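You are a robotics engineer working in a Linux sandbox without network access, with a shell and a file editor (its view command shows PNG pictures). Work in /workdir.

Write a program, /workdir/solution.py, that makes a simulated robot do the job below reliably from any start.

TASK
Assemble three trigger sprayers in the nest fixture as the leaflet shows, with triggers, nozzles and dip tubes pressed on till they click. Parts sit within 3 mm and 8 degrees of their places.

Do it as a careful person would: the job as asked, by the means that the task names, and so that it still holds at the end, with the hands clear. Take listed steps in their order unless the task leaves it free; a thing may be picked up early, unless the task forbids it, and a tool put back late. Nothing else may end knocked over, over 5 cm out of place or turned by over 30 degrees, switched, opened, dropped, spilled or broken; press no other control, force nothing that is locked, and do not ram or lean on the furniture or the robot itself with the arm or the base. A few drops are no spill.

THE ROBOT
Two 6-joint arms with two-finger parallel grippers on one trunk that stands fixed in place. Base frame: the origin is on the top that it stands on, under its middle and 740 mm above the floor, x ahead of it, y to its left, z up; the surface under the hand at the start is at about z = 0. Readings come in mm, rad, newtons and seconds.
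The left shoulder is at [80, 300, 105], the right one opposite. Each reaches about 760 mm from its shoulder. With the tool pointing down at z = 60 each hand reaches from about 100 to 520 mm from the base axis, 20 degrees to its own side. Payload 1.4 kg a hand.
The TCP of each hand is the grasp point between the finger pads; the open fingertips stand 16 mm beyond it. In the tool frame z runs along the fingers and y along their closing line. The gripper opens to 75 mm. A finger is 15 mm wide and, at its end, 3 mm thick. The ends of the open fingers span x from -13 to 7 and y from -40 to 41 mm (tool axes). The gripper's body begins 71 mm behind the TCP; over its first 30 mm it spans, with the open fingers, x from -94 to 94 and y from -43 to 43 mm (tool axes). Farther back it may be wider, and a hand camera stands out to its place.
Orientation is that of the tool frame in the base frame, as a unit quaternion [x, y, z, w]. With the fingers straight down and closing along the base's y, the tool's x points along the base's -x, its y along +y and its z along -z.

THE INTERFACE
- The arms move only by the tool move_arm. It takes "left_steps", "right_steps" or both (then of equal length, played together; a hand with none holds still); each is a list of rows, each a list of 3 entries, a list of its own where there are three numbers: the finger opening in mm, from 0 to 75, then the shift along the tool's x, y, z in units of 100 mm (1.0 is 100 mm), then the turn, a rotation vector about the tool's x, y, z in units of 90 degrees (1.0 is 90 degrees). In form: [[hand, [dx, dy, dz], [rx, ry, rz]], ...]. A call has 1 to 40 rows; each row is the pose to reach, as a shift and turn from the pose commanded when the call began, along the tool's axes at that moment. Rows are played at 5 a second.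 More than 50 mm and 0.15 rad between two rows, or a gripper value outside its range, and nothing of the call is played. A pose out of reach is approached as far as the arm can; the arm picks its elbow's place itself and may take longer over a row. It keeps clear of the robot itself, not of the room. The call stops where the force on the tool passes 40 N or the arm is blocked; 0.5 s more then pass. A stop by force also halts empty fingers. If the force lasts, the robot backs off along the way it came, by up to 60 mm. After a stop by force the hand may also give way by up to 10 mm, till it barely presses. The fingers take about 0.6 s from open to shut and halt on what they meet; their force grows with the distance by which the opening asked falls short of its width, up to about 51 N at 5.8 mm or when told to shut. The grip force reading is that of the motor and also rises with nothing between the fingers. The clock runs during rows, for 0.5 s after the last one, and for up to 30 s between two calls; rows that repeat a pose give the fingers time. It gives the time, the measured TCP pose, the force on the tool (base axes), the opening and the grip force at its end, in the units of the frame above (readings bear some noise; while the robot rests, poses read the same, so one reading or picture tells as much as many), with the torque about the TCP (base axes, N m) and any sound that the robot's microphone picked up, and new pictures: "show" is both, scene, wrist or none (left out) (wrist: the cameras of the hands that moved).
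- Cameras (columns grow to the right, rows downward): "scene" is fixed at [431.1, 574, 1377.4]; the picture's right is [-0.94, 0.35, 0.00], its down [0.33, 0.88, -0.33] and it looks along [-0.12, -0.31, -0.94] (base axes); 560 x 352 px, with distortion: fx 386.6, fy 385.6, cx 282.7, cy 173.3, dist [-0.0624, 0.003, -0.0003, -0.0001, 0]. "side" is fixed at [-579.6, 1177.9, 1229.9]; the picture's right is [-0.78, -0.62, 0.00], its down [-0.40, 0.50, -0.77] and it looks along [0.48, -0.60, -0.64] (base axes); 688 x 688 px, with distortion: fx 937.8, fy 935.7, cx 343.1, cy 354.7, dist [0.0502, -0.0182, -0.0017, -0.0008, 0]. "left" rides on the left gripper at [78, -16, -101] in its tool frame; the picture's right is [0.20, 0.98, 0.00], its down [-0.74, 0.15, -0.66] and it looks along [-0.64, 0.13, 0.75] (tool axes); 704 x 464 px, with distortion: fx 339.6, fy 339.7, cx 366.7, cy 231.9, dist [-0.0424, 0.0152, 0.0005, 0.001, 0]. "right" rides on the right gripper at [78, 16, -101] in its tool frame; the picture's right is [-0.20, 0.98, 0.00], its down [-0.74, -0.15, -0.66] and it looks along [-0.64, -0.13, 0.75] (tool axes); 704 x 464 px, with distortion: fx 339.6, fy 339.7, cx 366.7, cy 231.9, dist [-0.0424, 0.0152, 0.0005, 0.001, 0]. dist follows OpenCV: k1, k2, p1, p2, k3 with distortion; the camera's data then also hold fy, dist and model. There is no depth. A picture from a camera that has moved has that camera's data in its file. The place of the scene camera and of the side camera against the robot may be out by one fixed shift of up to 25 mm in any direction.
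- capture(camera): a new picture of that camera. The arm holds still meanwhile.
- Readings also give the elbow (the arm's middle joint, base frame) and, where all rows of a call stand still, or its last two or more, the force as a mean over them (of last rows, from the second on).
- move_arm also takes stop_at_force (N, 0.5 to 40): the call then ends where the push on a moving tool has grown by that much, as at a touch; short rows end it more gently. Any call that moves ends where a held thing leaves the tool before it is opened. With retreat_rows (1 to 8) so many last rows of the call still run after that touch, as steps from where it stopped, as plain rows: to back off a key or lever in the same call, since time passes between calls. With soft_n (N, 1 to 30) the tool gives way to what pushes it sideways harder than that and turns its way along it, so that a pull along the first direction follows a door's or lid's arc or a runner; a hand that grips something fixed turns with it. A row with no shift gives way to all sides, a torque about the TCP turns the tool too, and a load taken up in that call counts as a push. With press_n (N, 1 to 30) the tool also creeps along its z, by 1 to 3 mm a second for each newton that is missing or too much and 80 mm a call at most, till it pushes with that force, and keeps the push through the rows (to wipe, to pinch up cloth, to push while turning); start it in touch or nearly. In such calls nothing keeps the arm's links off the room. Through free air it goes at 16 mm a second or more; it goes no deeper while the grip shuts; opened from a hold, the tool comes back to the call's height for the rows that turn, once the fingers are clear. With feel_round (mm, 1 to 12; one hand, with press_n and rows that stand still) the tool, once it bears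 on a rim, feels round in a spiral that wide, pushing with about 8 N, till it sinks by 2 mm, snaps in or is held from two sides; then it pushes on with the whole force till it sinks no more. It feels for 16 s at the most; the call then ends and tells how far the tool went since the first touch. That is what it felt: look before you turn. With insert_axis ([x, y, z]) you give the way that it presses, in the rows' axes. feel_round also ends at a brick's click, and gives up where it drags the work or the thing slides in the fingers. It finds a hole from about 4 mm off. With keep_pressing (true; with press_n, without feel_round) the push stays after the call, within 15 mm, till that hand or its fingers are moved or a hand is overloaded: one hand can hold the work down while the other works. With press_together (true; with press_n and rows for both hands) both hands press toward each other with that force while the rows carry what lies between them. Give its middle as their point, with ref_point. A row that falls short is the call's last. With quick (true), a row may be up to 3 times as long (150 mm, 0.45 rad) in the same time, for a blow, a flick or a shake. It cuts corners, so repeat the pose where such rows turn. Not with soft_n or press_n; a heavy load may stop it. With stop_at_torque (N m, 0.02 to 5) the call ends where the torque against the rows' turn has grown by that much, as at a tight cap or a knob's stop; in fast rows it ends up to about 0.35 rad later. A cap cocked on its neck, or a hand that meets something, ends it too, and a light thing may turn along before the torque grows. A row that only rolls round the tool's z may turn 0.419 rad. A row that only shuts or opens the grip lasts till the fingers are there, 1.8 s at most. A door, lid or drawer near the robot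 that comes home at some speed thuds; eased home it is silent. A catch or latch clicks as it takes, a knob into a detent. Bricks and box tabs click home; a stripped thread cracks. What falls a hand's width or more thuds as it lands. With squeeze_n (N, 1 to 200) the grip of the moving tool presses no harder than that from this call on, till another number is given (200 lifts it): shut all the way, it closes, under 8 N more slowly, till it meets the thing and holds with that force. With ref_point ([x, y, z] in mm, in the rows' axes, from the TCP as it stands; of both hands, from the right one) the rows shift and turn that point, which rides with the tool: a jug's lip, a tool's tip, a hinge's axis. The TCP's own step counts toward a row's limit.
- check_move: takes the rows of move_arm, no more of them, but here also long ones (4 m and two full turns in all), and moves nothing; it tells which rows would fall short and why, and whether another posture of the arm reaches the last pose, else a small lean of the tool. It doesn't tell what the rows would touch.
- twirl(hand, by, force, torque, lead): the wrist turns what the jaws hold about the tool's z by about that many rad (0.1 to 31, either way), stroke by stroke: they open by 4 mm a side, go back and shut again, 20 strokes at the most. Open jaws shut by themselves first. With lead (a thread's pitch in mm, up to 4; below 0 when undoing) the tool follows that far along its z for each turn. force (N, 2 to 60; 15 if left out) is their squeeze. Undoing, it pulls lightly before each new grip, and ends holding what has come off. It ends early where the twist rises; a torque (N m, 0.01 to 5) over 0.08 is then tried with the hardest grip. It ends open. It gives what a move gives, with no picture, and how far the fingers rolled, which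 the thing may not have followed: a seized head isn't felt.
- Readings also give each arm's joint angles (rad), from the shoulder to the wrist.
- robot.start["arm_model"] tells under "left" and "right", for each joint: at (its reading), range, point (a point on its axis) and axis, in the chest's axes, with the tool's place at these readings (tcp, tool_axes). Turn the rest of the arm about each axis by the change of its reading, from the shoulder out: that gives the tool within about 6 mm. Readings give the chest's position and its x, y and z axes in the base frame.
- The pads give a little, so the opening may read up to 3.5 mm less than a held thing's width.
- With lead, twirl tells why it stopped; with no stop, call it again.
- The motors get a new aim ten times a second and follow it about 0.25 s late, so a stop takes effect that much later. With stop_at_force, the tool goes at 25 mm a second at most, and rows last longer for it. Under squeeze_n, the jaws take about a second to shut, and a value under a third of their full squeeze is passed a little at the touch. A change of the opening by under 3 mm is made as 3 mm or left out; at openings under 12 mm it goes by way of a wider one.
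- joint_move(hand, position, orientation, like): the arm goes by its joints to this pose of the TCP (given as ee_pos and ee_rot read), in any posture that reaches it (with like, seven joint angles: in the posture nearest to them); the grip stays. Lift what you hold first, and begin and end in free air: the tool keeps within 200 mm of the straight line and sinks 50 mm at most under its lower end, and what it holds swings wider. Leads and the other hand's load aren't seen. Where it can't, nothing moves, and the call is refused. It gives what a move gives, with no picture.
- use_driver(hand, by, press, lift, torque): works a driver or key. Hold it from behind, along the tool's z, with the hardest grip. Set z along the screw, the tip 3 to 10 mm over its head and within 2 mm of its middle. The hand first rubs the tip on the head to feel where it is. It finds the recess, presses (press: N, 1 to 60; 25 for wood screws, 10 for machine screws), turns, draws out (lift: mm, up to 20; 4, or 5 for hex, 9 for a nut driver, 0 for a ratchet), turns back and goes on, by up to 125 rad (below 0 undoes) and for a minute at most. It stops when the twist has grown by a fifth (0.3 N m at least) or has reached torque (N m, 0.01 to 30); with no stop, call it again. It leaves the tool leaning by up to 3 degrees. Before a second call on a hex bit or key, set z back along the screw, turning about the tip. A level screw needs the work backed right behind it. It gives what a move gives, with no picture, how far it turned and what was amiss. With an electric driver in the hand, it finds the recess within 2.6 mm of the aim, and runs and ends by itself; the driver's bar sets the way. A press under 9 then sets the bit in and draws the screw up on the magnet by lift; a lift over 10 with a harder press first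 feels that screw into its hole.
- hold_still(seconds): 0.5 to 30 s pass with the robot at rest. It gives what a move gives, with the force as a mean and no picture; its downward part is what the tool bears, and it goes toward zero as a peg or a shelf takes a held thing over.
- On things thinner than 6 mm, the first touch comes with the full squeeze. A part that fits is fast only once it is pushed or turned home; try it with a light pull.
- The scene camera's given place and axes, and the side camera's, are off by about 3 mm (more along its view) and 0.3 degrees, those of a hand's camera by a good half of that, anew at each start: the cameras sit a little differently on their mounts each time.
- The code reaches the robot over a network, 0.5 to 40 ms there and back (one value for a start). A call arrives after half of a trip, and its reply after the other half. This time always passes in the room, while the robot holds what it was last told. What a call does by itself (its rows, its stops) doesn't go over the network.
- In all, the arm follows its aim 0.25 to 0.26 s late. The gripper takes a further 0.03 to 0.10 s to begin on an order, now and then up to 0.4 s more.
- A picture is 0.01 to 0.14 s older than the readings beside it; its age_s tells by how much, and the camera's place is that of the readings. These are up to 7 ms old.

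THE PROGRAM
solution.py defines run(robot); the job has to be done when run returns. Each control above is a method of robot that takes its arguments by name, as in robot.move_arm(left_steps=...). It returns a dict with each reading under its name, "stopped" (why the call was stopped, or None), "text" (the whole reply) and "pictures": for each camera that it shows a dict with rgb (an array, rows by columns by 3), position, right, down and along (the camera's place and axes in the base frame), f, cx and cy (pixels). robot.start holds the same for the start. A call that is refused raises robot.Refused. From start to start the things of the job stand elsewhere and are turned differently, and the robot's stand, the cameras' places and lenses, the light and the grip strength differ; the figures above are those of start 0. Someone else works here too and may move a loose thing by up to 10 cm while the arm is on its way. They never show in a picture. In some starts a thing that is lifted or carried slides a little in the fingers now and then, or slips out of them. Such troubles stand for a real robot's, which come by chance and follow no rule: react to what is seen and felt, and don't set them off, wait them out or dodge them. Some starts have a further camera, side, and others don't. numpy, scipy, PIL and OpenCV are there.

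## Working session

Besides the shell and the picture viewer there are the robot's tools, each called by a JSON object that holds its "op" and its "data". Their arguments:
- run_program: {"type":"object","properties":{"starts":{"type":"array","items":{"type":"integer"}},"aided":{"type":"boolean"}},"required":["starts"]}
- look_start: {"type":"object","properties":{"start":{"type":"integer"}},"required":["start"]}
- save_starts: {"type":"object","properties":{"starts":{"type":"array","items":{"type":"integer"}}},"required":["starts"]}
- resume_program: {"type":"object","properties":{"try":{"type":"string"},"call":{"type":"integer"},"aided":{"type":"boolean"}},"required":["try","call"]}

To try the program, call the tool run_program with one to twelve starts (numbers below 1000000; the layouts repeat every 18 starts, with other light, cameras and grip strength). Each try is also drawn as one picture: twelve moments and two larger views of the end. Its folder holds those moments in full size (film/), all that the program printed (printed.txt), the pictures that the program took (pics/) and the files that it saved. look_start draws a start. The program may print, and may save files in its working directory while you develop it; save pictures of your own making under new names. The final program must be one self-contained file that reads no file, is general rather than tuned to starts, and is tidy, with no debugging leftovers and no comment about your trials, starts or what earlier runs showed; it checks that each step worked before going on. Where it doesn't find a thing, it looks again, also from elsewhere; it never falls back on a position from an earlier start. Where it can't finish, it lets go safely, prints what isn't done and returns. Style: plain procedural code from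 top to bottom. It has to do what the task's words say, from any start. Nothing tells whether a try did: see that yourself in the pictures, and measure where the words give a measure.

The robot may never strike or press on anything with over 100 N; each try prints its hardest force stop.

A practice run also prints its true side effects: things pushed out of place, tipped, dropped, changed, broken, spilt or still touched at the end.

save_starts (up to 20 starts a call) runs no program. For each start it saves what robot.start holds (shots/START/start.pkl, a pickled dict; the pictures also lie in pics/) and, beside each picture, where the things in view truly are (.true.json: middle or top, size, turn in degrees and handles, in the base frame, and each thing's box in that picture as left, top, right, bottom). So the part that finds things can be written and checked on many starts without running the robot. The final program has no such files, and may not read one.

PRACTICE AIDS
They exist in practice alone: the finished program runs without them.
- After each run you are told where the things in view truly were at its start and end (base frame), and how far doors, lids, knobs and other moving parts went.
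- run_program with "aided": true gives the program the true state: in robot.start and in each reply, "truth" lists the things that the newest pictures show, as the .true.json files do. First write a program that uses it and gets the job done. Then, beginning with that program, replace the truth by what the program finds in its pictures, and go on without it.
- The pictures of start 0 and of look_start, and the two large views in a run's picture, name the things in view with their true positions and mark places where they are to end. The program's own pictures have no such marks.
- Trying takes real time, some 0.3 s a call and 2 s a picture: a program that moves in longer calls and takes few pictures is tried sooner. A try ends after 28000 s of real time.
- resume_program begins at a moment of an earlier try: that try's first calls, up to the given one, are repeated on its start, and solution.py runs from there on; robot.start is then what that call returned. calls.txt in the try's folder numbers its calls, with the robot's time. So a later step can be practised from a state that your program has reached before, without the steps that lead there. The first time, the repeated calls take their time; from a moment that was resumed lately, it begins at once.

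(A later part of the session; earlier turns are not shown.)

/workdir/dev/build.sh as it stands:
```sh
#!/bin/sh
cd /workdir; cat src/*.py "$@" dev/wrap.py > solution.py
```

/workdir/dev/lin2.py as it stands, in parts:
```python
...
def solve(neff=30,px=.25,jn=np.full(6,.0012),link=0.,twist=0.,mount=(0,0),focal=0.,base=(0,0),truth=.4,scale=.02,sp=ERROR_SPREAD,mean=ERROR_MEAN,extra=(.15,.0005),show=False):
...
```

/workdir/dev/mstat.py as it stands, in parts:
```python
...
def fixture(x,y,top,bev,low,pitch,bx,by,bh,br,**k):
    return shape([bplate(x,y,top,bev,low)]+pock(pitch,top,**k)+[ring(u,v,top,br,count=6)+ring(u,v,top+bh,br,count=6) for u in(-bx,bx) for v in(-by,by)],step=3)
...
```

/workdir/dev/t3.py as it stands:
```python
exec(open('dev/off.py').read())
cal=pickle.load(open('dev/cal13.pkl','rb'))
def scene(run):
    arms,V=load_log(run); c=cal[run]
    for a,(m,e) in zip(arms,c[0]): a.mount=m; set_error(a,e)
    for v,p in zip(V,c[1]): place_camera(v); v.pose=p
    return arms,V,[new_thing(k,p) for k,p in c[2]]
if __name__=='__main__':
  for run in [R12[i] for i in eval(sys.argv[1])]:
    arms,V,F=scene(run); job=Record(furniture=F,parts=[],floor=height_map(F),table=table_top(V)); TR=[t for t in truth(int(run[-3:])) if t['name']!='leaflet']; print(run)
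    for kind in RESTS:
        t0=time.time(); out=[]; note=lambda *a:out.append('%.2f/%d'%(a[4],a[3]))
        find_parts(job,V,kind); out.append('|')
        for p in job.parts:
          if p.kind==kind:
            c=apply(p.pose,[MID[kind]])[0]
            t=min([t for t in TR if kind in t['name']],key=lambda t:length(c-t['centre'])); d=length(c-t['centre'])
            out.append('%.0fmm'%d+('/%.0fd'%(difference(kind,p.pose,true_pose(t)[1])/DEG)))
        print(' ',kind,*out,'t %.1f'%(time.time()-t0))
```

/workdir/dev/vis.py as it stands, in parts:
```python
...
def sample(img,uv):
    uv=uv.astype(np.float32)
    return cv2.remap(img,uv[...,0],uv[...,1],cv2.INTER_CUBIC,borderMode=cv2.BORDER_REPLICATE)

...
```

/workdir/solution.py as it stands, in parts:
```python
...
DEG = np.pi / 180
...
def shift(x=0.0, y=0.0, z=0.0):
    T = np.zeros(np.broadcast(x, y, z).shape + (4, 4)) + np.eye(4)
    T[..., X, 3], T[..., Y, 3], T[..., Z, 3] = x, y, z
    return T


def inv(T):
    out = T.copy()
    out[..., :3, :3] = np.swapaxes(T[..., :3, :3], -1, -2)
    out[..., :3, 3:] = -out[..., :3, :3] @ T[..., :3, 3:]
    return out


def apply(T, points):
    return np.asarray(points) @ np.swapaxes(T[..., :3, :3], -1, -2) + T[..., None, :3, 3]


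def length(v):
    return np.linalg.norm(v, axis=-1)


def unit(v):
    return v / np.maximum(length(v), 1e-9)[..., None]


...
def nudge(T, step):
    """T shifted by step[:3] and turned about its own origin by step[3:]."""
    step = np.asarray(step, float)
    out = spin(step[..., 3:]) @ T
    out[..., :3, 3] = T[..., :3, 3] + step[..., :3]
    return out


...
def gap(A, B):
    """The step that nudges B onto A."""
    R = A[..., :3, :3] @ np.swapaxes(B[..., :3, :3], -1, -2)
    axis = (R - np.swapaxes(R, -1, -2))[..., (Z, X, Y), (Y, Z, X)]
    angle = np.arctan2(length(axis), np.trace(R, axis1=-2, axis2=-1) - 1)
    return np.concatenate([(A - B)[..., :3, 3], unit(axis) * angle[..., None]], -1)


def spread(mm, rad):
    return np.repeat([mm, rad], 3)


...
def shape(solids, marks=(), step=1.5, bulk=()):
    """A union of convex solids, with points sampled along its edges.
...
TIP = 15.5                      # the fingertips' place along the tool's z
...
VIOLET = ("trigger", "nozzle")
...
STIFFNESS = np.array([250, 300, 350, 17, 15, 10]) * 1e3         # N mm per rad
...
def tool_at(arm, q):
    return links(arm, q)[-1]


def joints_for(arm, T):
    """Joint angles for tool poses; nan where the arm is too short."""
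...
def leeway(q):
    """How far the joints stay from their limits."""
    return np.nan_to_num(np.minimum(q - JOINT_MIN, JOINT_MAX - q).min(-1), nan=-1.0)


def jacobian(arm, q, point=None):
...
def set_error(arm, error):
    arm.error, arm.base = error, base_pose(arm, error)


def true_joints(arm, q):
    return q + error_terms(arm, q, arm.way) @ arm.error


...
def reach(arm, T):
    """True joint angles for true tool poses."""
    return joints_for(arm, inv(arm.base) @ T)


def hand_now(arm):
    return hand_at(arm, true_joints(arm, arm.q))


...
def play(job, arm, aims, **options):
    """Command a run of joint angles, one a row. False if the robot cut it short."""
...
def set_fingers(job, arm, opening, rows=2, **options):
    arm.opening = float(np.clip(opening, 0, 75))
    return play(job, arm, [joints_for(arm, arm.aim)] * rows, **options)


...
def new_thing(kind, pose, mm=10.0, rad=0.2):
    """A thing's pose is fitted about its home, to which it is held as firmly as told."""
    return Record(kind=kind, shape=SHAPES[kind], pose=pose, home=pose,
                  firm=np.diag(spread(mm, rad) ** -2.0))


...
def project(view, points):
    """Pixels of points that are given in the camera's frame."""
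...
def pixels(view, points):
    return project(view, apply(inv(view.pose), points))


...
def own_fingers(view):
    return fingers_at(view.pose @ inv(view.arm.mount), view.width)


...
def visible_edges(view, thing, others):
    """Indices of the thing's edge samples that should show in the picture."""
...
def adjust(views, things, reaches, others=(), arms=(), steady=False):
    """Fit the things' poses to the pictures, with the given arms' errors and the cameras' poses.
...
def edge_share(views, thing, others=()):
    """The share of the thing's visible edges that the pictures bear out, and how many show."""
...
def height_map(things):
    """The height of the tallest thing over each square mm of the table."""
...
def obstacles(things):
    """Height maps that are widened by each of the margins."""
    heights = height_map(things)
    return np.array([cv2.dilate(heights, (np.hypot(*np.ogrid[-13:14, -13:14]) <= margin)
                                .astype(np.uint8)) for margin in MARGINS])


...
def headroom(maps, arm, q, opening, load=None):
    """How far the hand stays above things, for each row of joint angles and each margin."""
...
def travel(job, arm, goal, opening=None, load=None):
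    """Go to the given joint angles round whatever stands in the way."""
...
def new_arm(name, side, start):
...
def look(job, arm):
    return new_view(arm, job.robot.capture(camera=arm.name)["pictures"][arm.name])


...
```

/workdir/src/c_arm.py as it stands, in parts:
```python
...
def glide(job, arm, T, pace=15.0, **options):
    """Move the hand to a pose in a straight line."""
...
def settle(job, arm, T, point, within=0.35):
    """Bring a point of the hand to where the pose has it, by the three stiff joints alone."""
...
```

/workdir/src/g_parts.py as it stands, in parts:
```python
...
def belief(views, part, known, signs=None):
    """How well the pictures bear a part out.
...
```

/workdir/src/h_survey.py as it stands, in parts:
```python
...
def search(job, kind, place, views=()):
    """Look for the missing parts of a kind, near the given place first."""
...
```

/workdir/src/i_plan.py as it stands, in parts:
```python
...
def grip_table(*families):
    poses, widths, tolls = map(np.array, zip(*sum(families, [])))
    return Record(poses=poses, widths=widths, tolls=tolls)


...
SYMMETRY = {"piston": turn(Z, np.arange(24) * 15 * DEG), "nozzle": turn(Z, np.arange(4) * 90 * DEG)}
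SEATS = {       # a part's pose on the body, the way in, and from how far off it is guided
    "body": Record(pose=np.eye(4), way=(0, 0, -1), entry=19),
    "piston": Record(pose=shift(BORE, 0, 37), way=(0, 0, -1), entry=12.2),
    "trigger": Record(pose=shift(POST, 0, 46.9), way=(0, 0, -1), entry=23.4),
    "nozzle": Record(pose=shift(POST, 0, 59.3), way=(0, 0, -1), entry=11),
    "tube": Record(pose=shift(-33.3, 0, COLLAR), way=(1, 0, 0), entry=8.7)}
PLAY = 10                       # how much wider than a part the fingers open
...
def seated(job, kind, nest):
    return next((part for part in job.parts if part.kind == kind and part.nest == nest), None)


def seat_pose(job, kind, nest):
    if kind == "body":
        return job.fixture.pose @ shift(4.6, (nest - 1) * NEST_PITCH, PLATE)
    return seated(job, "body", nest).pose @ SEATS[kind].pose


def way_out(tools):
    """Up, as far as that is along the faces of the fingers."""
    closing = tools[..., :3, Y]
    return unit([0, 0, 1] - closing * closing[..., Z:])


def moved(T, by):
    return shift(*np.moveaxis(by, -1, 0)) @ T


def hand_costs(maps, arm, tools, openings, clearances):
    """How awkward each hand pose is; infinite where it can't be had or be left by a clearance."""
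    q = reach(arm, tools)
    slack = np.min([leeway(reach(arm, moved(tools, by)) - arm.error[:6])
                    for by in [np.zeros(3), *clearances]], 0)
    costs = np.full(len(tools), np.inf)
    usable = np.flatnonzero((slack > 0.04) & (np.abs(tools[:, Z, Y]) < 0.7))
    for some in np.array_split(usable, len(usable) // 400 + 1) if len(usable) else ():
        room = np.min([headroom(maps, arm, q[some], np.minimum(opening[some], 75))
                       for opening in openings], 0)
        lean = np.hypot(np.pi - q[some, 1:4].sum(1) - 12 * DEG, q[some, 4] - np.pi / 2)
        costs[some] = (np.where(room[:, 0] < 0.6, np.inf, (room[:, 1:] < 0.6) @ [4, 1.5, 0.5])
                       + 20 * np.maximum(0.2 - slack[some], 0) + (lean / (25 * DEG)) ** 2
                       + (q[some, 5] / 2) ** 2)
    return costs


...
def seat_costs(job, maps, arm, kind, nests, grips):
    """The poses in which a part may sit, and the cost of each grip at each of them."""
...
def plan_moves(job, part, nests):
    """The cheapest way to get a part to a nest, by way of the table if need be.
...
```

```bash
cd /workdir && python3 - <<'E'
s=open('src/i_plan.py').read()
s=s.replace("+ (q[some, 5] / 2) ** 2)","+ (q[some, 5] / 2) ** 2 + np.maximum(-arm.side * tools[some, Y, 3] - 120, 0) / 30)")
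open('src/i_plan.py','w').write(s)
E
cat > src/j_act.py <<'E'


# ---------------------------------------------------------------- close looks

def firmness(frame, sigmas):
    """A firmness from the spreads of a pose along and about the axes of a frame."""
    R = np.kron(np.eye(2), frame[:3, :3])
    return R @ np.diag(np.array(sigmas, float) ** -2) @ R.T


def refine(job, view, thing, firm, trials, enough, others=()):
    """The thing as fitted to one view from each trial pose in turn, till one fits well enough."""
    rigid = Record(**{**vars(view), "firm": view.firm * 1e4})
    others = [t for t in [*job.furniture, *job.parts, *others] if t is not thing]
    best = None
    for pose in trials:
        trial = Record(**{**vars(thing), "pose": pose, "home": pose, "firm": firm})
        adjust([rigid], [trial], (7, 5, 3.5, 2.5, 2), others, steady=True)
        share, count = edge_share([view], trial, others)
        trial.share = share * count / (count + 3)
        best = trial if best is None or trial.share > best.share + 0.03 else best
        if best.share > enough:
            break
    note("refine", thing.kind, best.share, count, gap(best.pose, thing.pose) / spread(1, DEG))
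    job.debug.append((view, best, others))
    return best


def around(pose, frame, steps):
    """The pose, and the pose nudged both ways by each step along the frame's axes."""
    steps = np.array([np.zeros(6), *(sign * np.array(step) for step in steps for sign in (1, -1))])
    return nudge(pose, steps @ np.kron(np.eye(2), frame[:3, :3]).T)


def confirm(job, view, part):
    """Bring a loose part's pose up to date. If it is no longer there, forget it and search."""
    loose = (3, 3, 0.4, 0.004, 0.004, 0.15) if part.level else (1.5, 1.5, 0.8, 0.05, 0.05, 0.1)
    part.by_colour = part.kind in VIOLET or part.pose[Z, 3] < 5
    fitted = refine(job, view, part, firmness(np.eye(4), loose),
                    around(part.pose, np.eye(4), 2.5 * np.eye(6)[:2]), 0.6)
    fitted.belief = belief([view], fitted, job.furniture + [p for p in job.parts if p is not part])
    note("belief", fitted.belief)
    if fitted.belief > 0.33:
        part.pose = fitted.pose
        return True
    job.parts = [other for other in job.parts if other is not part]
    search(job, part.kind, part.pose[:3, 3], [view])
    return False


def look_at_fixture(job, arm):
    """Take a picture, and true the arm's model up by where the fixture shows in it."""
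    view, load = look(job, arm), arm.load
    if load:
        tool = view.pose @ inv(arm.mount)
        load.pose, load.by_colour = tool @ load.held, False
        slides = [(3, 0, 0, 0, 0, 0), (0, 0, 3, 0, 0, 0), (0, 0, 0, 0, 0.2, 0), (0, 0, 7, 0, 0, 0)]
        fitted = refine(job, view, load, firmness(tool, (0.7, 0.3, 0.7, 0.02, 0.08, 0.02)),
                        around(tool @ load.taken, tool, slides), 0.55)
        if fitted.share > 0.35:
            load.pose, load.held = fitted.pose, inv(tool) @ fitted.pose
        note("held", gap(load.held, load.taken) / spread(1, DEG))
    job.fixture.by_colour = False
    fitted = refine(job, view, job.fixture, firmness(np.eye(4), spread(1.5, 0.005)),
                    around(job.fixture.pose, np.eye(4), 2.5 * np.eye(6)[:3]), 0.55,
                    [load] if load else [])
    if fitted.share > 0.3:
        error = job.fixture.pose @ inv(fitted.pose)
        arm.base, view.pose = error @ arm.base, error @ view.pose
        if load:
            load.pose = error @ load.pose
    return view


def check_body(job, arm, view, body, slack):
    """Bring the pose of a body in its nest up to date, with what sits on it."""
    body.by_colour = False
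    fitted = refine(job, view, body, firmness(np.eye(4), slack),
                    around(body.pose, np.eye(4), 2 * np.eye(6)[:2]), 0.55,
                    [arm.load] if arm.load else [])
    if fitted.share > 0.3:
        change = fitted.pose @ inv(body.pose)
        for part in job.parts:
            if part.nest == body.nest:
                part.pose = change @ part.pose
    note("body", gap(body.pose, seat_pose(job, "body", body.nest)) / spread(1, DEG))
    return fitted.share > 0.3


def viewpoint(job, arm, tool, place, rise):
    """Joint angles near a hand pose, but higher up, from which the camera sees a place."""
    outward = unit((tool[:3, 3] - [60, 300 * arm.side, 0]) * [1, 1, 0])
    steps = np.array([(pull, less, lean) for pull in (0, 25, 50, 90) for less in (-25, 0, 15, 30)
                      for lean in (-10, 0, 10, 20, 35)])
    pull, less, lean = steps.T[..., None]
    poses = nudge(tool, np.hstack([(rise - less) * unit([0, 0, 1] - tool[:3, Z]) - pull * outward,
                                   lean * DEG * np.cross(outward, [0, 0, 1])]))
    q = reach(arm, poses)
    usable = leeway(q - arm.error[:6]) > 0.04
    spots = project(arm.sample, apply(inv(poses @ arm.mount), [place])[:, 0]) / arm.sample.size
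    costs = np.abs(steps) @ [0.4, 1, 1.5] + 2000 * length(spots - spots.clip(0.13, (0.87, 0.68)))
    room = headroom(obstacles(job), arm, q[usable], 75)[:, 2]
    return q[usable][np.argmin(costs[usable] + 30 * np.maximum(8 - room, 0))]


# ---------------------------------------------------------------- handling

def holding(arm):
    return arm.load.width - 4.5 < arm.width < arm.load.width + 2.5


def let_go(job, arm, opening):
    """Open the fingers and leave the load where it is."""
    part, arm.load = arm.load, None
    part.pose = hand_now(arm) @ part.held
    job.parts.append(part)
    set_fingers(job, arm, opening)


def back_off(job, arm, far):
    now = hand_now(arm)
    for share in (1, 0.7, 0.4):
        if glide(job, arm, moved(now, share * far * way_out(now)), rest=0):
            return


def pick(job, plan):
    """Take the part as planned. False if it has to be planned anew."""
    arm, part, tip = plan.arm, plan.part, (0, 0, TIP - 3)
    set_error(arm, arm.error)
    planned = part.pose @ plan.alike @ plan.grip
    middle = apply(planned, [tip])[0]
    travel(job, arm, viewpoint(job, arm, planned, middle, 75), 75)
    if not confirm(job, look(job, arm), part):
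        return False
    tool = part.pose @ plan.alike @ plan.grip
    if length(gap(tool, planned) / spread(4, 6 * DEG)) > 1:
        return False
    job.failures.append((arm, tool))
    above = reach(arm, moved(tool, 28 * way_out(tool)))
    if leeway(above) < -0.1 or not travel(job, arm, above, min(plan.width + PLAY, 75)):
        return False
    if glide(job, arm, moved(tool, 1.5 * way_out(tool))):
        view = look(job, arm)
        loose = (2, 2, 0.4, 0.004, 0.004, 0.05) if part.level else (1, 1, 0.8, 0.03, 0.03, 0.05)
        fitted = refine(job, view, part, firmness(np.eye(4), loose), [part.pose], 0)
        if fitted.share > 0.35:
            part.pose = fitted.pose
            settle(job, arm, part.pose @ plan.alike @ plan.grip, tip, 0.6)
            meant = inv(plan.grip)
            off = gap(inv(hand_now(arm)) @ part.pose @ plan.alike, meant)
            set_fingers(job, arm, 0, 4)
            note("grip", off / spread(1, DEG), arm.width, plan.width)
            part.held = part.taken = nudge(meant, off * [1, 0, 1, 0, 1, 0])
            arm.load, part.width = part, plan.width
            if holding(arm):
                job.parts = [other for other in job.parts if other is not part]
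                job.failures.pop()
                back_off(job, arm, 28)
                return True
            arm.load = None
            set_fingers(job, arm, plan.width + PLAY)
    back_off(job, arm, 28)
    return False


def set_down(job, arm, put):
    part = arm.load
    lowest = apply(put.tool @ part.held, part.shape.corners)[:, Z].min()
    tool = shift(z=max(0.5 - lowest, -0.5)) @ put.tool
    if travel(job, arm, reach(arm, shift(z=25) @ put.tool)) and holding(arm):
        glide(job, arm, tool, 10)
    let_go(job, arm, part.width + PLAY)
    part.pose, part.level = moved(put.part, gap(part.pose, put.part)[:3] * [1, 1, 0]), True
    back_off(job, arm, 28)


def press(job, arm, way, force):
    """Push with the fingertips, bending each soft joint ahead by just what the force needs."""
    start, q = joints_for(arm, arm.aim), true_joints(arm)
    J = jacobian(arm, q, apply(tool_at(arm, q), [(0, 0, TIP - 3)])[0])
    ahead = J[:3].T @ way / STIFFNESS + np.linalg.solve(J, [0, 0, 0.16 * way[Z], 0, 0, 0])
    for f in force:
        before = hand_now(arm)
        play(job, arm, np.linspace(joints_for(arm, arm.aim), start + f * ahead, 5)[[1, 2, 3, 4, 4, 4]])
        note("press", f, arm.force, gap(hand_now(arm), before) / spread(1, DEG), job.clicks, arm.width)
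    play(job, arm, np.linspace(joints_for(arm, arm.aim), start, 5)[[1, 2, 3, 4, 4, 4]])


def insert(job, arm, nests):
    part = arm.load
    kind, seat = part.kind, SEATS[part.kind]
    poses, costs = seat_costs(job, obstacles(job), arm, kind, nests,
                              grip_table([(part.grip, part.width, 0)]))
    i, j, _ = np.unravel_index(costs.argmin(), costs.shape)
    nest, alike = nests[i], SYMMETRY.get(kind, [np.eye(4)])[j]
    way = job.fixture.pose[:3, :3] @ seat.way

    def aim(short):
        return moved(seat_pose(job, kind, nest) @ alike @ inv(part.held), -short * way)

    def offset():
        return gap(hand_now(arm) @ part.held, seat_pose(job, kind, nest) @ alike) / spread(1, DEG)

    travel(job, arm, reach(arm, aim(seat.entry + 12)))
    for short in (seat.entry + 4, None):
        view = look_at_fixture(job, arm)
        if kind != "body":
            check_body(job, arm, view, seated(job, "body", nest), (1, 1, 0.2, 0.01, 0.01, 0.02))
        note("offset", offset())
        if short:
            glide(job, arm, aim(short), 6)
            settle(job, arm, aim(short), part.held[:3, 3], 0.8)
    settle(job, arm, aim(seat.entry + 3), part.held[:3, 3])
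    note("offset", offset(), arm.force)
    start = hand_now(arm)
    rest = -offset()[:3] @ way
    for depth in np.linspace(0, rest, int(rest / 5) + 2)[1:]:
        glide(job, arm, moved(start, depth * way), 4)
        note("in", depth - rest, offset(), arm.force)
        if arm.force @ way < -9:
            break
    if kind != "body":
        press(job, arm, way, (6,) if kind == "piston" else (8, 14, 20, 26))
        note("pressed", offset(), arm.force)
        look_at_fixture(job, arm)
    let_go(job, arm, part.width + PLAY)
    part.nest = nest
    back_off(job, arm, 25)
    set_fingers(job, arm, 60)
    view = look_at_fixture(job, arm)
    body = seated(job, "body", nest)
    check_body(job, arm, view, body, (1.5, 1.5, 1, 0.05, 0.05, 0.05))
    if kind != "body":
        part.pose = refine(job, view, part, firmness(np.eye(4), [*(0.3 + 4 * np.abs(way)), 0.03, 0.03, 0.03]),
                           around(seat_pose(job, kind, nest) @ alike, np.eye(4), [(*3 * way, 0, 0, 0)]), 0.9).pose
        note("result", (inv(body.pose) @ part.pose)[:3, 3])
E
cat > src/k_run.py <<'E'


# ---------------------------------------------------------------- the job

def assemble(job, kind):
    for _ in range(20):
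        note("checkpoint", job)
        nests = [nest for nest in range(3) if not seated(job, kind, nest)]
        loose = [part for part in job.parts if part.kind == kind and part.nest is None]
        if not nests or not loose:
            return
        plan = min((plan_moves(job, part, nests) for part in loose), key=lambda plan: plan.cost)
        note("PLAN", kind, plan.part.pose[:3, 3], plan.arm.name, plan.cost, bool(plan.put))
        if np.isinf(plan.cost):
            return
        if pick(job, plan):
            plan.part.grip = plan.grip
            if plan.put:
                set_down(job, plan.arm, plan.put)
            else:
                insert(job, plan.arm, nests)


def run(robot):
    job = Record(robot=robot, clicks=0, failures=[], parts=[], debug=[],
                 furniture=[new_thing("stand", np.eye(4))],
                 arms=[new_arm("left", 1, robot.start), new_arm("right", -1, robot.start)])
    job.floor = height_map(job.furniture)
    survey(job)
    job.fixture = next(thing for thing in job.furniture if thing.kind == "fixture")
    for kind in SEATS:
        assemble(job, kind)
E
cat > dev/wrap.py <<'E'

# ---- development wrapper
import pickle as _pickle, time as _time, traceback as _tb, zlib as _zlib, base64 as _b64
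_LOG=[]; _NOTES=[]; _CK={}; _N0=[0]; _IMS=[]; _RESUME=None
def _plain(r,drop=()): return {k:v for k,v in vars(r).items() if k not in drop}
def note(*a):
    if a[0]=='checkpoint':
        j=a[1]; _CK[len(_LOG)+_N0[0]]=_zlib.compress(_pickle.dumps(dict(arms=[{**_plain(x,('sample',)),'sample':_plain(x.sample,('arm','rgb','gx','gy','colours'))} for x in j.arms],
            furniture=[_plain(t,('shape',)) for t in j.furniture],parts=[_plain(t,('shape',)) for t in j.parts],table=j.table))); a=a[:1]
    _NOTES.append('%d %s'%(len(_LOG)+_N0[0],' '.join(np.array2string(x,precision=1,suppress_small=True,max_line_width=300) if isinstance(x,np.ndarray) else '%.2f'%x if isinstance(x,float) else str(x) for x in a)))
class _Debug:
    def append(s,a):
        v,t,o=a; u=pixels(v,apply(t.pose,t.shape.points[visible_edges(v,t,o+own_fingers(v))])); _IMS.append((len(_LOG)+_N0[0],t.kind,u.astype(np.float32),v.pose,t.pose))
class _Proxy:
    def __init__(s,r): s._r=r; s.start=r.start; s.Refused=r.Refused
    def __getattr__(s,n):
        def f(**k):
            r=getattr(s._r,n)(**k); _LOG.append((n,k,{**r,'pictures':{c:{x:y for x,y in p.items() if x!='rgb'} for c,p in (r.get('pictures') or {}).items()}}))
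            odd=[l for l in r['text'].split('\n') if not l.startswith(('left_','right_','chest','t:','taken','left joints','right joints'))]
            if r.get('stopped') or odd: note('REPLY',r.get('stopped'),odd)
            return r
        return f
_run=run; _survey=survey
def survey(job):
    job.debug=_Debug()
    if not _RESUME: return _survey(job)
    c=_pickle.loads(_zlib.decompress(_b64.b64decode(_RESUME[1]))); _N0[0]=_RESUME[0]
    job.arms=[Record(**{**a,'sample':Record(**a['sample'])}) for a in c['arms']]; job.table=c['table']
    job.furniture,job.parts=([Record(**{**vars(new_thing(t['kind'],t['pose'])),**t}) for t in c[k]] for k in('furniture','parts')); job.floor=height_map(job.furniture)
def run(robot):
    t=_time.process_time()
    if _RESUME: globals()['new_arm']=lambda *a:None
    try: _run(_Proxy(robot))
    except Exception: _NOTES.append(_tb.format_exc()); print(_tb.format_exc()[-600:])
    _pickle.dump((_N0[0],_LOG,_CK,_IMS),open('log.pkl','wb')); open('notes.txt','w').write('\n'.join(_NOTES)+'\n')
    print('calls',len(_LOG),'pics',sum(bool(r.get('pictures')) for n,k,r in _LOG),'cpu',round(_time.process_time()-t))
E
dev/build.sh && python3 -c "import solution" && python3 -m pyflakes solution.py 2>&1 | head
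```

```text
python3.13: No module named pyflakes
```

{"op": "run_program", "data": {"starts": [21], "aided": true}}

```text
start 21: the program ran to its end; ended at 879 s after 625 calls; force stops 0; side effects: none; picture: runs/013_start21/film.png
truly, at the start (base frame, mm): sprayer body middle [124.0, 488.0, 35.0], turned -101.0 degrees; pump piston middle [298.0, -135.0, 18.0], turned 49.0 degrees; sprayer body middle [186.0, 158.0, 32.0], turned -72.0 degrees; pump piston middle [122.0, -103.0, 10.0], turned -11.0 degrees; sprayer body middle [294.0, 78.0, 35.0], turned 132.0 degrees; pump piston middle [270.0, 203.0, 10.0], turned -162.0 degrees; blue trigger middle [349.0, -198.0, 15.0], turned 154.0 degrees; blue nozzle middle [64.0, 56.0, 8.0], turned -105.0 degrees; dip tube middle [235.0, 434.0, 20.0], turned -90.0 degrees; blue trigger middle [141.0, -8.0, 7.0], turned 102.0 degrees; blue nozzle middle [259.0, -139.0, 16.0], turned 90.0 degrees; dip tube middle [235.0, 386.0, 20.0], turned -90.0 degrees; blue trigger middle [312.0, -71.0, 15.0], turned -178.0 degrees; blue nozzle middle [217.0, 37.0, 8.0], turned -54.0 degrees; dip tube middle [235.0, 338.0, 20.0], turned -90.0 degrees; leaflet middle [568.0, 174.0, 133.0], turned -81.0 degrees
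truly, at the end (base frame, mm): sprayer body middle [371.0, 235.0, 51.0], turned -90.0 degrees; pump piston middle [367.0, 65.0, 61.0], turned 0.0 degrees; sprayer body middle [372.0, 65.0, 51.0], turned -90.0 degrees; pump piston middle [367.0, 149.0, 61.0], turned 90.0 degrees; sprayer body middle [371.0, 150.0, 51.0], turned -90.0 degrees; pump piston middle [366.0, 235.0, 61.0], turned -120.0 degrees; blue trigger middle [370.0, 149.0, 76.0], turned -90.0 degrees; blue nozzle middle [384.0, 235.0, 84.0], turned -90.0 degrees; dip tube middle [294.0, 150.0, 45.0], turned -90.0 degrees; blue trigger middle [370.0, 65.0, 76.0], turned -90.0 degrees; blue nozzle middle [385.0, 65.0, 84.0], turned 89.0 degrees; dip tube middle [294.0, 235.0, 45.0], turned -90.0 degrees; blue trigger middle [370.0, 235.0, 76.0], turned -90.0 degrees; blue nozzle middle [384.0, 149.0, 84.0], turned 0.0 degrees; dip tube middle [294.0, 65.0, 45.0], turned -90.0 degrees; leaflet middle [568.0, 174.0, 133.0], turned -81.0 degrees
calls 625 pics 132 cpu 54
```

```bash
cd /workdir; grep -v "settle\|checkpoint\|travel" runs/013_start21/notes.txt | awk '$1<250' | cut -c1-150 | sed 's/  */ /g' | head -190
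```

```text
43 candidate body [285. 71. 22.] 3 0.76
43 candidate body [132. 488. 22.] 2 0.75
43 candidate body [204. 164. 22.] 3 0.65
43 racked 0 0 63.68 0.72
43 racked 0 0 63.55 0.71
43 racked 0 0 63.64 0.79
43 candidate trigger [ 342. -211. 16.] 3 0.78
43 candidate trigger [312. -76. 16.] 3 0.84
43 candidate trigger [135. -10. 8.] 3 0.84
43 candidate nozzle [213. 38. 8.] 3 0.80
43 candidate nozzle [66. 56. 8.] 3 0.86
43 candidate nozzle [ 255. -142. 16.] 3 0.70
43 candidate piston [270. 203. 9.] 3 0.92
43 candidate piston [ 297. -133. 17.] 3 0.93
43 candidate piston [ 123. -103. 9.] 3 0.81
43 stock ['stand', 'leaflet', 'parts tray', 'fixture', 'rack', 'body tray'] [0, 0, 0, 0, 0]
43 PLAN body [134.6 486.3 0. ] left 1.09 False
46 refine body 0.71 378.42 [ 1.3 0.6 0.2 -0.2 -0.1 -0.2]
46 belief 0.68
49 refine body 0.62 435.72 [ 0.1 -0.7 0. -0.1 -0. -1.3]
52 grip [-0.5 -0.3 -0.1 0.4 -0.1 1.3] 27.20 27
55 refine body 0.61 404.33 [-0.6 0.1 -0.1 0. 0.1 -0.2]
55 held [ 0.7 0.1 -0. 0. 0.1 0.2]
55 refine fixture 0.79 659.57 [-0.3 -0.7 -0.5 -0. 0.1 -0.1]
55 offset [ 0.2 0.3 32.2 -0.1 -0.1 -0. ]
61 refine body 0.58 405.93 [ 0. 0.1 -0.1 0.1 0.1 0.1]
61 held [ 0.7 0.2 0.1 -0.1 0.2 0.2]
61 refine fixture 0.81 658.57 [-0.4 -0.3 -0.6 -0. 0.2 -0.1]
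61 offset [-0. 0.4 23.6 0.2 -0.6 0.2]
65 offset [ 0.1 0.2 21.6 0.3 -0.2 0.2] [ 2.2 -0.5 0.3]
66 in -17.27 [ 0.6 0.5 16.9 0.3 -0.2 0.3] [-0.2 0.1 0.8]
67 in -12.96 [-0. 0.4 12.4 0.3 -0.2 0.2] [0.7 0.2 0.3]
68 in -8.64 [ 1. -0.3 8.9 0.3 -0.4 0.1] [-0.1 0.3 1.1]
69 in -4.32 [ 0.2 0.7 4.7 0.2 -0.4 0.3] [ 0. -0.2 0.7]
70 in 0.00 [ 0.3 0.2 0. 0.5 -0.2 0.1] [-1.6 0.9 3.1]
74 refine fixture 0.81 698.00 [ 0. -0.8 -0.2 0. 0.1 -0.1]
74 refine body 0.66 432.25 [ 0.2 -0.9 -0.5 -0.9 0.2 -0.5]
74 body [ 0.5 -0.8 -0.5 -0.4 -0. -0.4]
74 PLAN body [286.3 71.3 -0.1] left 1.46 False
76 refine body 0.73 379.79 [-0.8 -0.8 -0.3 0.2 0.3 -0.4]
76 belief 0.69
79 refine body 0.64 444.05 [ 0.1 0.8 -0.1 0.2 0.1 -1.4]
82 grip [ 0.2 -0.4 -0. 0.7 0.1 1.5] 27.20 27
85 refine body 0.61 410.45 [-0.3 0. -0.1 -0.1 0.5 -0.4]
85 held [ 0.3 0. -0. 0.2 0.5 0.4]
85 refine fixture 0.84 789.23 [-0.7 -0.2 -0.6 0.1 0.2 -0.1]
85 offset [-0.4 -0.7 31.1 -0.1 0.4 -0.7]
88 refine body 0.61 410.32 [ 0.1 0. -0. 0. -0. 0. ]
88 held [0.3 0.1 0. 0.1 0.5 0.4]
88 refine fixture 0.86 787.25 [-0. -0.7 0.2 0. 0. -0.1]
88 offset [ 0.3 0.8 22.1 0.1 -0.2 0.3]
89 offset [-0. 0.1 22. 0.1 -0.2 0.2] [-0.5 0.1 -1.1]
90 in -17.60 [ 0.1 -0.4 17.2 0. -0.4 0.2] [0.2 0.2 0.9]
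91 in -13.20 [-0.1 0.5 12.9 0.1 -0.1 0.3] [ 0.3 -0.1 0.8]
92 in -8.80 [ 0.7 -0.2 9.6 0.2 -0.5 0.1] [-0.2 0.2 0.8]
93 in -4.40 [ 0.5 0.1 4.5 0.2 -0.2 0.2] [-0.2 -0. 1.1]
94 in 0.00 [ 0.5 -0.1 0.5 0.1 -0.4 0.2] [-0.1 0.3 0.3]
98 refine fixture 0.85 816.25 [ 0.2 -0.4 -0.2 0. 0. -0. ]
98 refine body 0.70 430.49 [ 0.2 -0.6 -1. -0.7 0.8 0.3]
98 body [ 0.7 -0.6 -0.5 -0.6 0.5 0.5]
98 PLAN body [210.4 165.7 5.7] left 2.97 False
100 refine body 0.75 377.13 [-0.4 -1.1 0.2 -0.1 -0. -0.7]
100 belief 0.68
103 refine body 0.64 448.85 [-0. 2.2 -0. -0. 0. 0.7]
107 grip [ 0.2 0.3 0.1 0.1 0.1 -0.7] 27.20 27
110 refine body 0.66 441.33 [0.1 0.2 0.4 0.2 0.1 0.5]
110 held [-0.2 0.2 -0.4 -0.2 0.1 -0.5]
110 refine fixture 0.89 726.41 [-0.5 -1.4 -0.6 -0. 0.1 -0.2]
110 offset [ 1.1 1.8 32. 0.3 -0.1 0.9]
116 refine body 0.67 442.98 [ 0. 0. -0. 0. 0. -0.1]
116 held [-0.2 0.2 -0.4 -0.3 0.1 -0.4]
116 refine fixture 0.90 688.66 [-0.3 -0.9 0.1 0. -0. -0.1]
116 offset [ 1.7 0.1 23.5 -0.1 -0.3 -0.2]
120 offset [ 0.8 -0.4 22.4 -0.2 -0. -0.3] [ 0.4 0. -0.4]
121 in -17.93 [-0.2 0.3 17.3 -0.1 0.1 -0.3] [ 1.9 -1.2 0.3]
122 in -13.45 [-0.2 0.6 11.8 -0.1 0.1 -0.3] [ 1.6 -1.5 0.2]
123 in -8.97 [-0.9 1. 8.1 0. 0.2 -0.2] [-1.6 1.4 -0.6]
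124 in -4.48 [-0.3 0.7 5. 0. 0.2 -0.3] [-1. 1.6 1.2]
125 in 0.00 [ 0.5 0.3 0.8 -0.1 0. -0.3] [0. 0.3 0.7]
129 refine fixture 0.86 751.78 [-0.1 -1.4 0.1 -0.1 -0.1 -0.1]
129 refine body 0.72 422.36 [-0.1 -0.7 -0.9 -0.4 -0.5 -0.4]
129 body [ 0.4 -0.4 -0. -0.5 -0.5 -0.7]
129 PLAN piston [270.6 203. -0.1] left 2.21 False
131 refine piston 0.94 45.45 [-0.2 0. -0.1 -0.1 -0.1 0.4]
131 belief 0.91
134 refine piston 0.76 59.65 [ 1. -0.4 -0.1 0. 0. -0. ]
136 grip [ 0.3 0.2 0. 0.1 -0.5 0.1] 8.10 9.60
139 refine piston 0.60 40.22 [ 1.1 0.4 -2.1 -0.3 7.4 -0. ]
139 held [-0.3 0.4 2.3 0.4 7.4 -0.1]
139 refine fixture 0.78 559.59 [-0.2 -0.4 -0.6 0. 0.1 -0.2]
139 refine body 0.70 339.03 [-0.1 -0.2 0.1 -0.2 -0. -0.2]
139 body [ 0.4 -1. -0.3 -0.6 -0. -0.6]
139 offset [ 0.8 1.9 23. 0. 7.3 0.3]
142 refine piston 0.60 40.86 [ 0.4 -0.1 0.1 0.1 -1.2 0. ]
142 held [-0.7 0.3 2.4 0.2 6.2 -0.1]
142 refine fixture 0.80 549.09 [-0.8 -0.4 -0.5 0.1 0.2 -0.2]
142 refine body 0.65 314.29 [ 0.1 0. -0. 0.1 0.1 -0. ]
142 body [ 0.4 -1. -0.3 -0.5 0.1 -0.6]
142 offset [ 0. 0.3 16.1 -0.2 -1.3 0.2]
146 offset [ 0.4 -0.2 15.1 0.2 -1.4 0.2] [ 1.3 0.1 -0.6]
147 in -11.29 [-2.2 0.3 10.6 0.3 -1. 0.2] [0.2 0.1 2.8]
148 in -7.53 [-1.5 0.2 9.6 0.2 -1.3 0.2] [-2.8 0.4 10.9]
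149 press 6 [-4.4 0.6 17.9] [-0.1 -0.1 -1.2 -0.1 -0.1 -0. ] 0 8.10
150 pressed [-0.3 0.3 9.5 0.2 -1.6 0.3] [-2.9 0.3 11.6]
151 refine piston 0.53 42.03 [-0.2 -0.1 -0. -0.2 0.4 0. ]
151 held [-0.5 0.3 2.4 0.4 6.6 -0.2]
151 refine fixture 0.81 567.76 [-1.3 0.2 -1.8 0.1 0.3 -0.1]
155 refine fixture 0.80 489.33 [-0.5 -0. -0.6 0. 0.1 -0.1]
155 refine body 0.65 336.25 [ 0.1 -0.2 0.5 -0. 0.3 0.1]
155 body [ 0.5 -1.1 0.2 -0.6 0.4 -0.5]
155 refine piston 0.23 32.81 [ -0.3 0.1 -12.1 -0.6 1.6 -0.5]
155 result [-14.5 0.3 36. ]
155 PLAN piston [ 122.4 -102.7 0.1] left 2.29 False
157 refine piston 0.90 45.26 [ 0.4 0.3 -0.1 -0.1 -0.1 -0.9]
157 belief 0.87
160 refine piston 0.63 60.22 [ 0.2 -0.5 0. -0. 0.1 -0.4]
165 grip [-2. 0.2 -0.6 0.4 -0.4 -0.2] 8.10 9.60
168 refine piston 0.54 30.91 [ 2.2 0.2 -0.1 -0.5 1.2 -0.1]
168 held [-2. 0.2 0.8 0.5 1.2 -0.1]
168 refine fixture 0.85 695.30 [-0. -0.3 -0.2 0.1 0. -0. ]
168 refine body 0.74 334.41 [-0. -0.1 0. -0.2 0.1 -0.2]
168 body [ 0.6 -0.8 -0.5 -0.8 0.5 0.3]
168 offset [ 2.3 1.8 23.6 -0.3 1.2 0.4]
172 refine piston 0.51 46.17 [-1.4 -0.2 0.7 0.1 1.2 0.1]
172 held [-0.9 -0. -0.3 0.3 2.4 -0.2]
172 refine fixture 0.84 708.31 [-0.6 -0.2 -0.3 0.2 0.1 -0.1]
172 refine body 0.74 316.32 [-0.2 0. -0. 0.1 0.2 -0. ]
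172 body [ 0.4 -0.8 -0.5 -0.6 0.7 0.2]
172 offset [-0.7 0.6 16.8 -0.1 1. 0.6]
176 offset [ 0.5 0.2 14.5 0. 1.2 0.6] [ 0. 0. -2.]
177 in -9.63 [-0.2 0.7 9.7 0. 1.2 0.7] [ 0.4 -0.6 0.7]
178 in -4.82 [ 0. 0. 5.1 -0. 1.1 0.6] [-0.1 0.3 0.8]
179 in 0.00 [0.2 0.3 1.2 0.2 1.4 0.6] [-0.3 0.1 2.8]
180 press 6 [-0.6 0.1 12.1] [-0.5 0.3 -1.5 -0.1 -0.1 0. ] 0 8.10
181 pressed [0.6 0.4 0.9 0.1 1.3 0.6] [-3.1 1. 3.9]
182 refine piston 0.40 24.92 [-0.9 0.2 -0.6 -0.7 11.6 0.1]
182 held [ 0.1 0.2 -0. 0.8 14. -0.4]
182 refine fixture 0.89 723.22 [-0. 0.1 -0.8 0.1 0.1 -0.1]
186 refine fixture 0.86 705.33 [-0.2 -0.2 -0.5 0.1 0.1 -0.1]
186 refine body 0.64 372.89 [ 0.2 -0.1 -0.1 -0. 0.1 -0.1]
186 body [ 0.6 -0.8 -0.6 -0.6 0.8 0.1]
186 refine piston 0.66 39.75 [ 0.4 -0.7 -3.3 1.9 -14.4 -0.7]
186 result [-14.4 -0.1 34.8]
186 PLAN piston [ 297.7 -134.7 8. ] right 2.73 False
189 refine piston 0.84 45.23 [-0.2 -0.3 -0.1 0. -0.1 1.1]
189 belief 0.81
192 refine piston 0.62 59.57 [0.7 1.5 0.2 0.2 0.1 0.4]
197 grip [-0.6 0.3 -0.6 -0.4 -0.2 -0.6] 7.80 9.60
200 refine piston 0.51 36.93 [ 1.5 -0.7 -2.2 -0.3 2.7 0.1]
200 held [-0.6 -0.6 2.6 0.3 2.7 -0.2]
200 refine fixture 0.80 517.55 [-0.4 0.7 -0.6 0.2 0.1 -0.1]
200 refine body 0.71 341.73 [ 0. 0.9 -0. 0.8 0. 1. ]
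200 body [ 0.4 0.5 -0. 0.3 -0.5 0.3]
200 offset [ 1.8 -0.1 23.2 -1. 2.5 -0.8]
206 refine piston 0.54 36.92 [-0.1 0.5 -0.4 1. 3.7 -0.1]
206 held [-0.4 -0.2 2.9 -0.6 6.4 0.3]
206 refine fixture 0.82 539.42 [-1.9 1.5 -0.2 0.2 0.1 0. ]
206 refine body 0.66 308.01 [ 0.1 0.4 0. 0.3 -0.1 0.4]
206 body [ 0.5 0.9 -0. 0.6 -0.6 0.7]
206 offset [ 0.8 -1.9 14.9 0.5 3.5 -0.6]
210 offset [ 0.2 0.9 15.9 0.6 3.3 -0.3] [-1. -3.1 -1. ]
211 in -11.90 [ 0.6 0.8 11.7 0.6 3.2 -0.3] [1.7 2. 1.1]
212 in -7.94 [-0.1 1.4 9.6 0.8 3.1 -0.2] [1. 2. 5.7]
213 in -3.97 [0.6 2.1 8.1 1. 2.9 0.1] [-2.3 -1.4 10.1]
214 press 6 [-1.8 -1.1 17.1] [-0. -0.4 -1.4 0.1 -0. 0.1] 0 8.00
215 pressed [1.6 2.5 8.8 1.1 2.8 0.2] [-0.7 -0.3 11.1]
216 refine piston 0.57 39.89 [-3.9 0.1 2.1 -0.2 1. 0. ]
216 held [ 2.3 0. -0.6 -0.5 7.4 0.3]
216 refine fixture 0.59 569.23 [-1.5 1.3 -1.6 -0. 0.4 0.1]
220 refine fixture 0.79 491.56 [-1.4 1.4 -0.2 0.2 0.1 -0. ]
220 refine body 0.69 312.89 [ 0.4 0.5 -0.2 0.4 1. -0.2]
220 body [ 0.8 1.4 -0.2 1. 0.4 0.5]
220 refine piston 0.60 37.70 [ 1.3 -1.4 -14.2 -1.6 -5.1 0. ]
220 result [-14.5 -0.2 35.3]
220 PLAN trigger [312.6 -90.6 12.8] left 5.78 False
223 refine trigger 0.95 119.89 [-0.4 2.2 0.2 -0.1 -0. 0. ]
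223 belief 0.81
226 refine trigger 0.78 150.11 [-0.8 -1.4 -0.3 0.2 -0.1 -0. ]
231 grip [-2.5 1. -1.4 -0.2 -0.4 0.1] 16.10 16.70
234 refine trigger 0.74 136.10 [ 1.3 -0.3 1.5 -0.5 -2.5 -1.9]
234 held [-1.1 -0.3 -1.7 0.2 -2.5 2. ]
234 refine fixture 0.79 657.59 [-1.5 -1.1 0.2 0.1 -0.1 -0.1]
234 refine body 0.78 200.77 [ 0.2 -0.1 0.1 -0.3 -0.2 -0. ]
234 body [ 0.7 -1.2 0.2 -0.8 0.2 -0.5]
234 offset [ 0.8 1.6 36.7 0. -1.8 -1.5]
237 refine trigger 0.71 134.02 [ 0. 0. -0.3 -0.5 0. 0.3]
237 held [-1.2 -0.3 -1.4 0.8 -2.4 1.8]
237 refine fixture 0.79 655.06 [-0.7 -0.2 0. 0.1 -0.1 0. ]
237 refine body 0.79 163.80 [ 0.3 0.2 0.1 0.3 -0.5 0.1]
237 body [ 1. -1. 0.3 -0.5 -0.3 -0.4]
```

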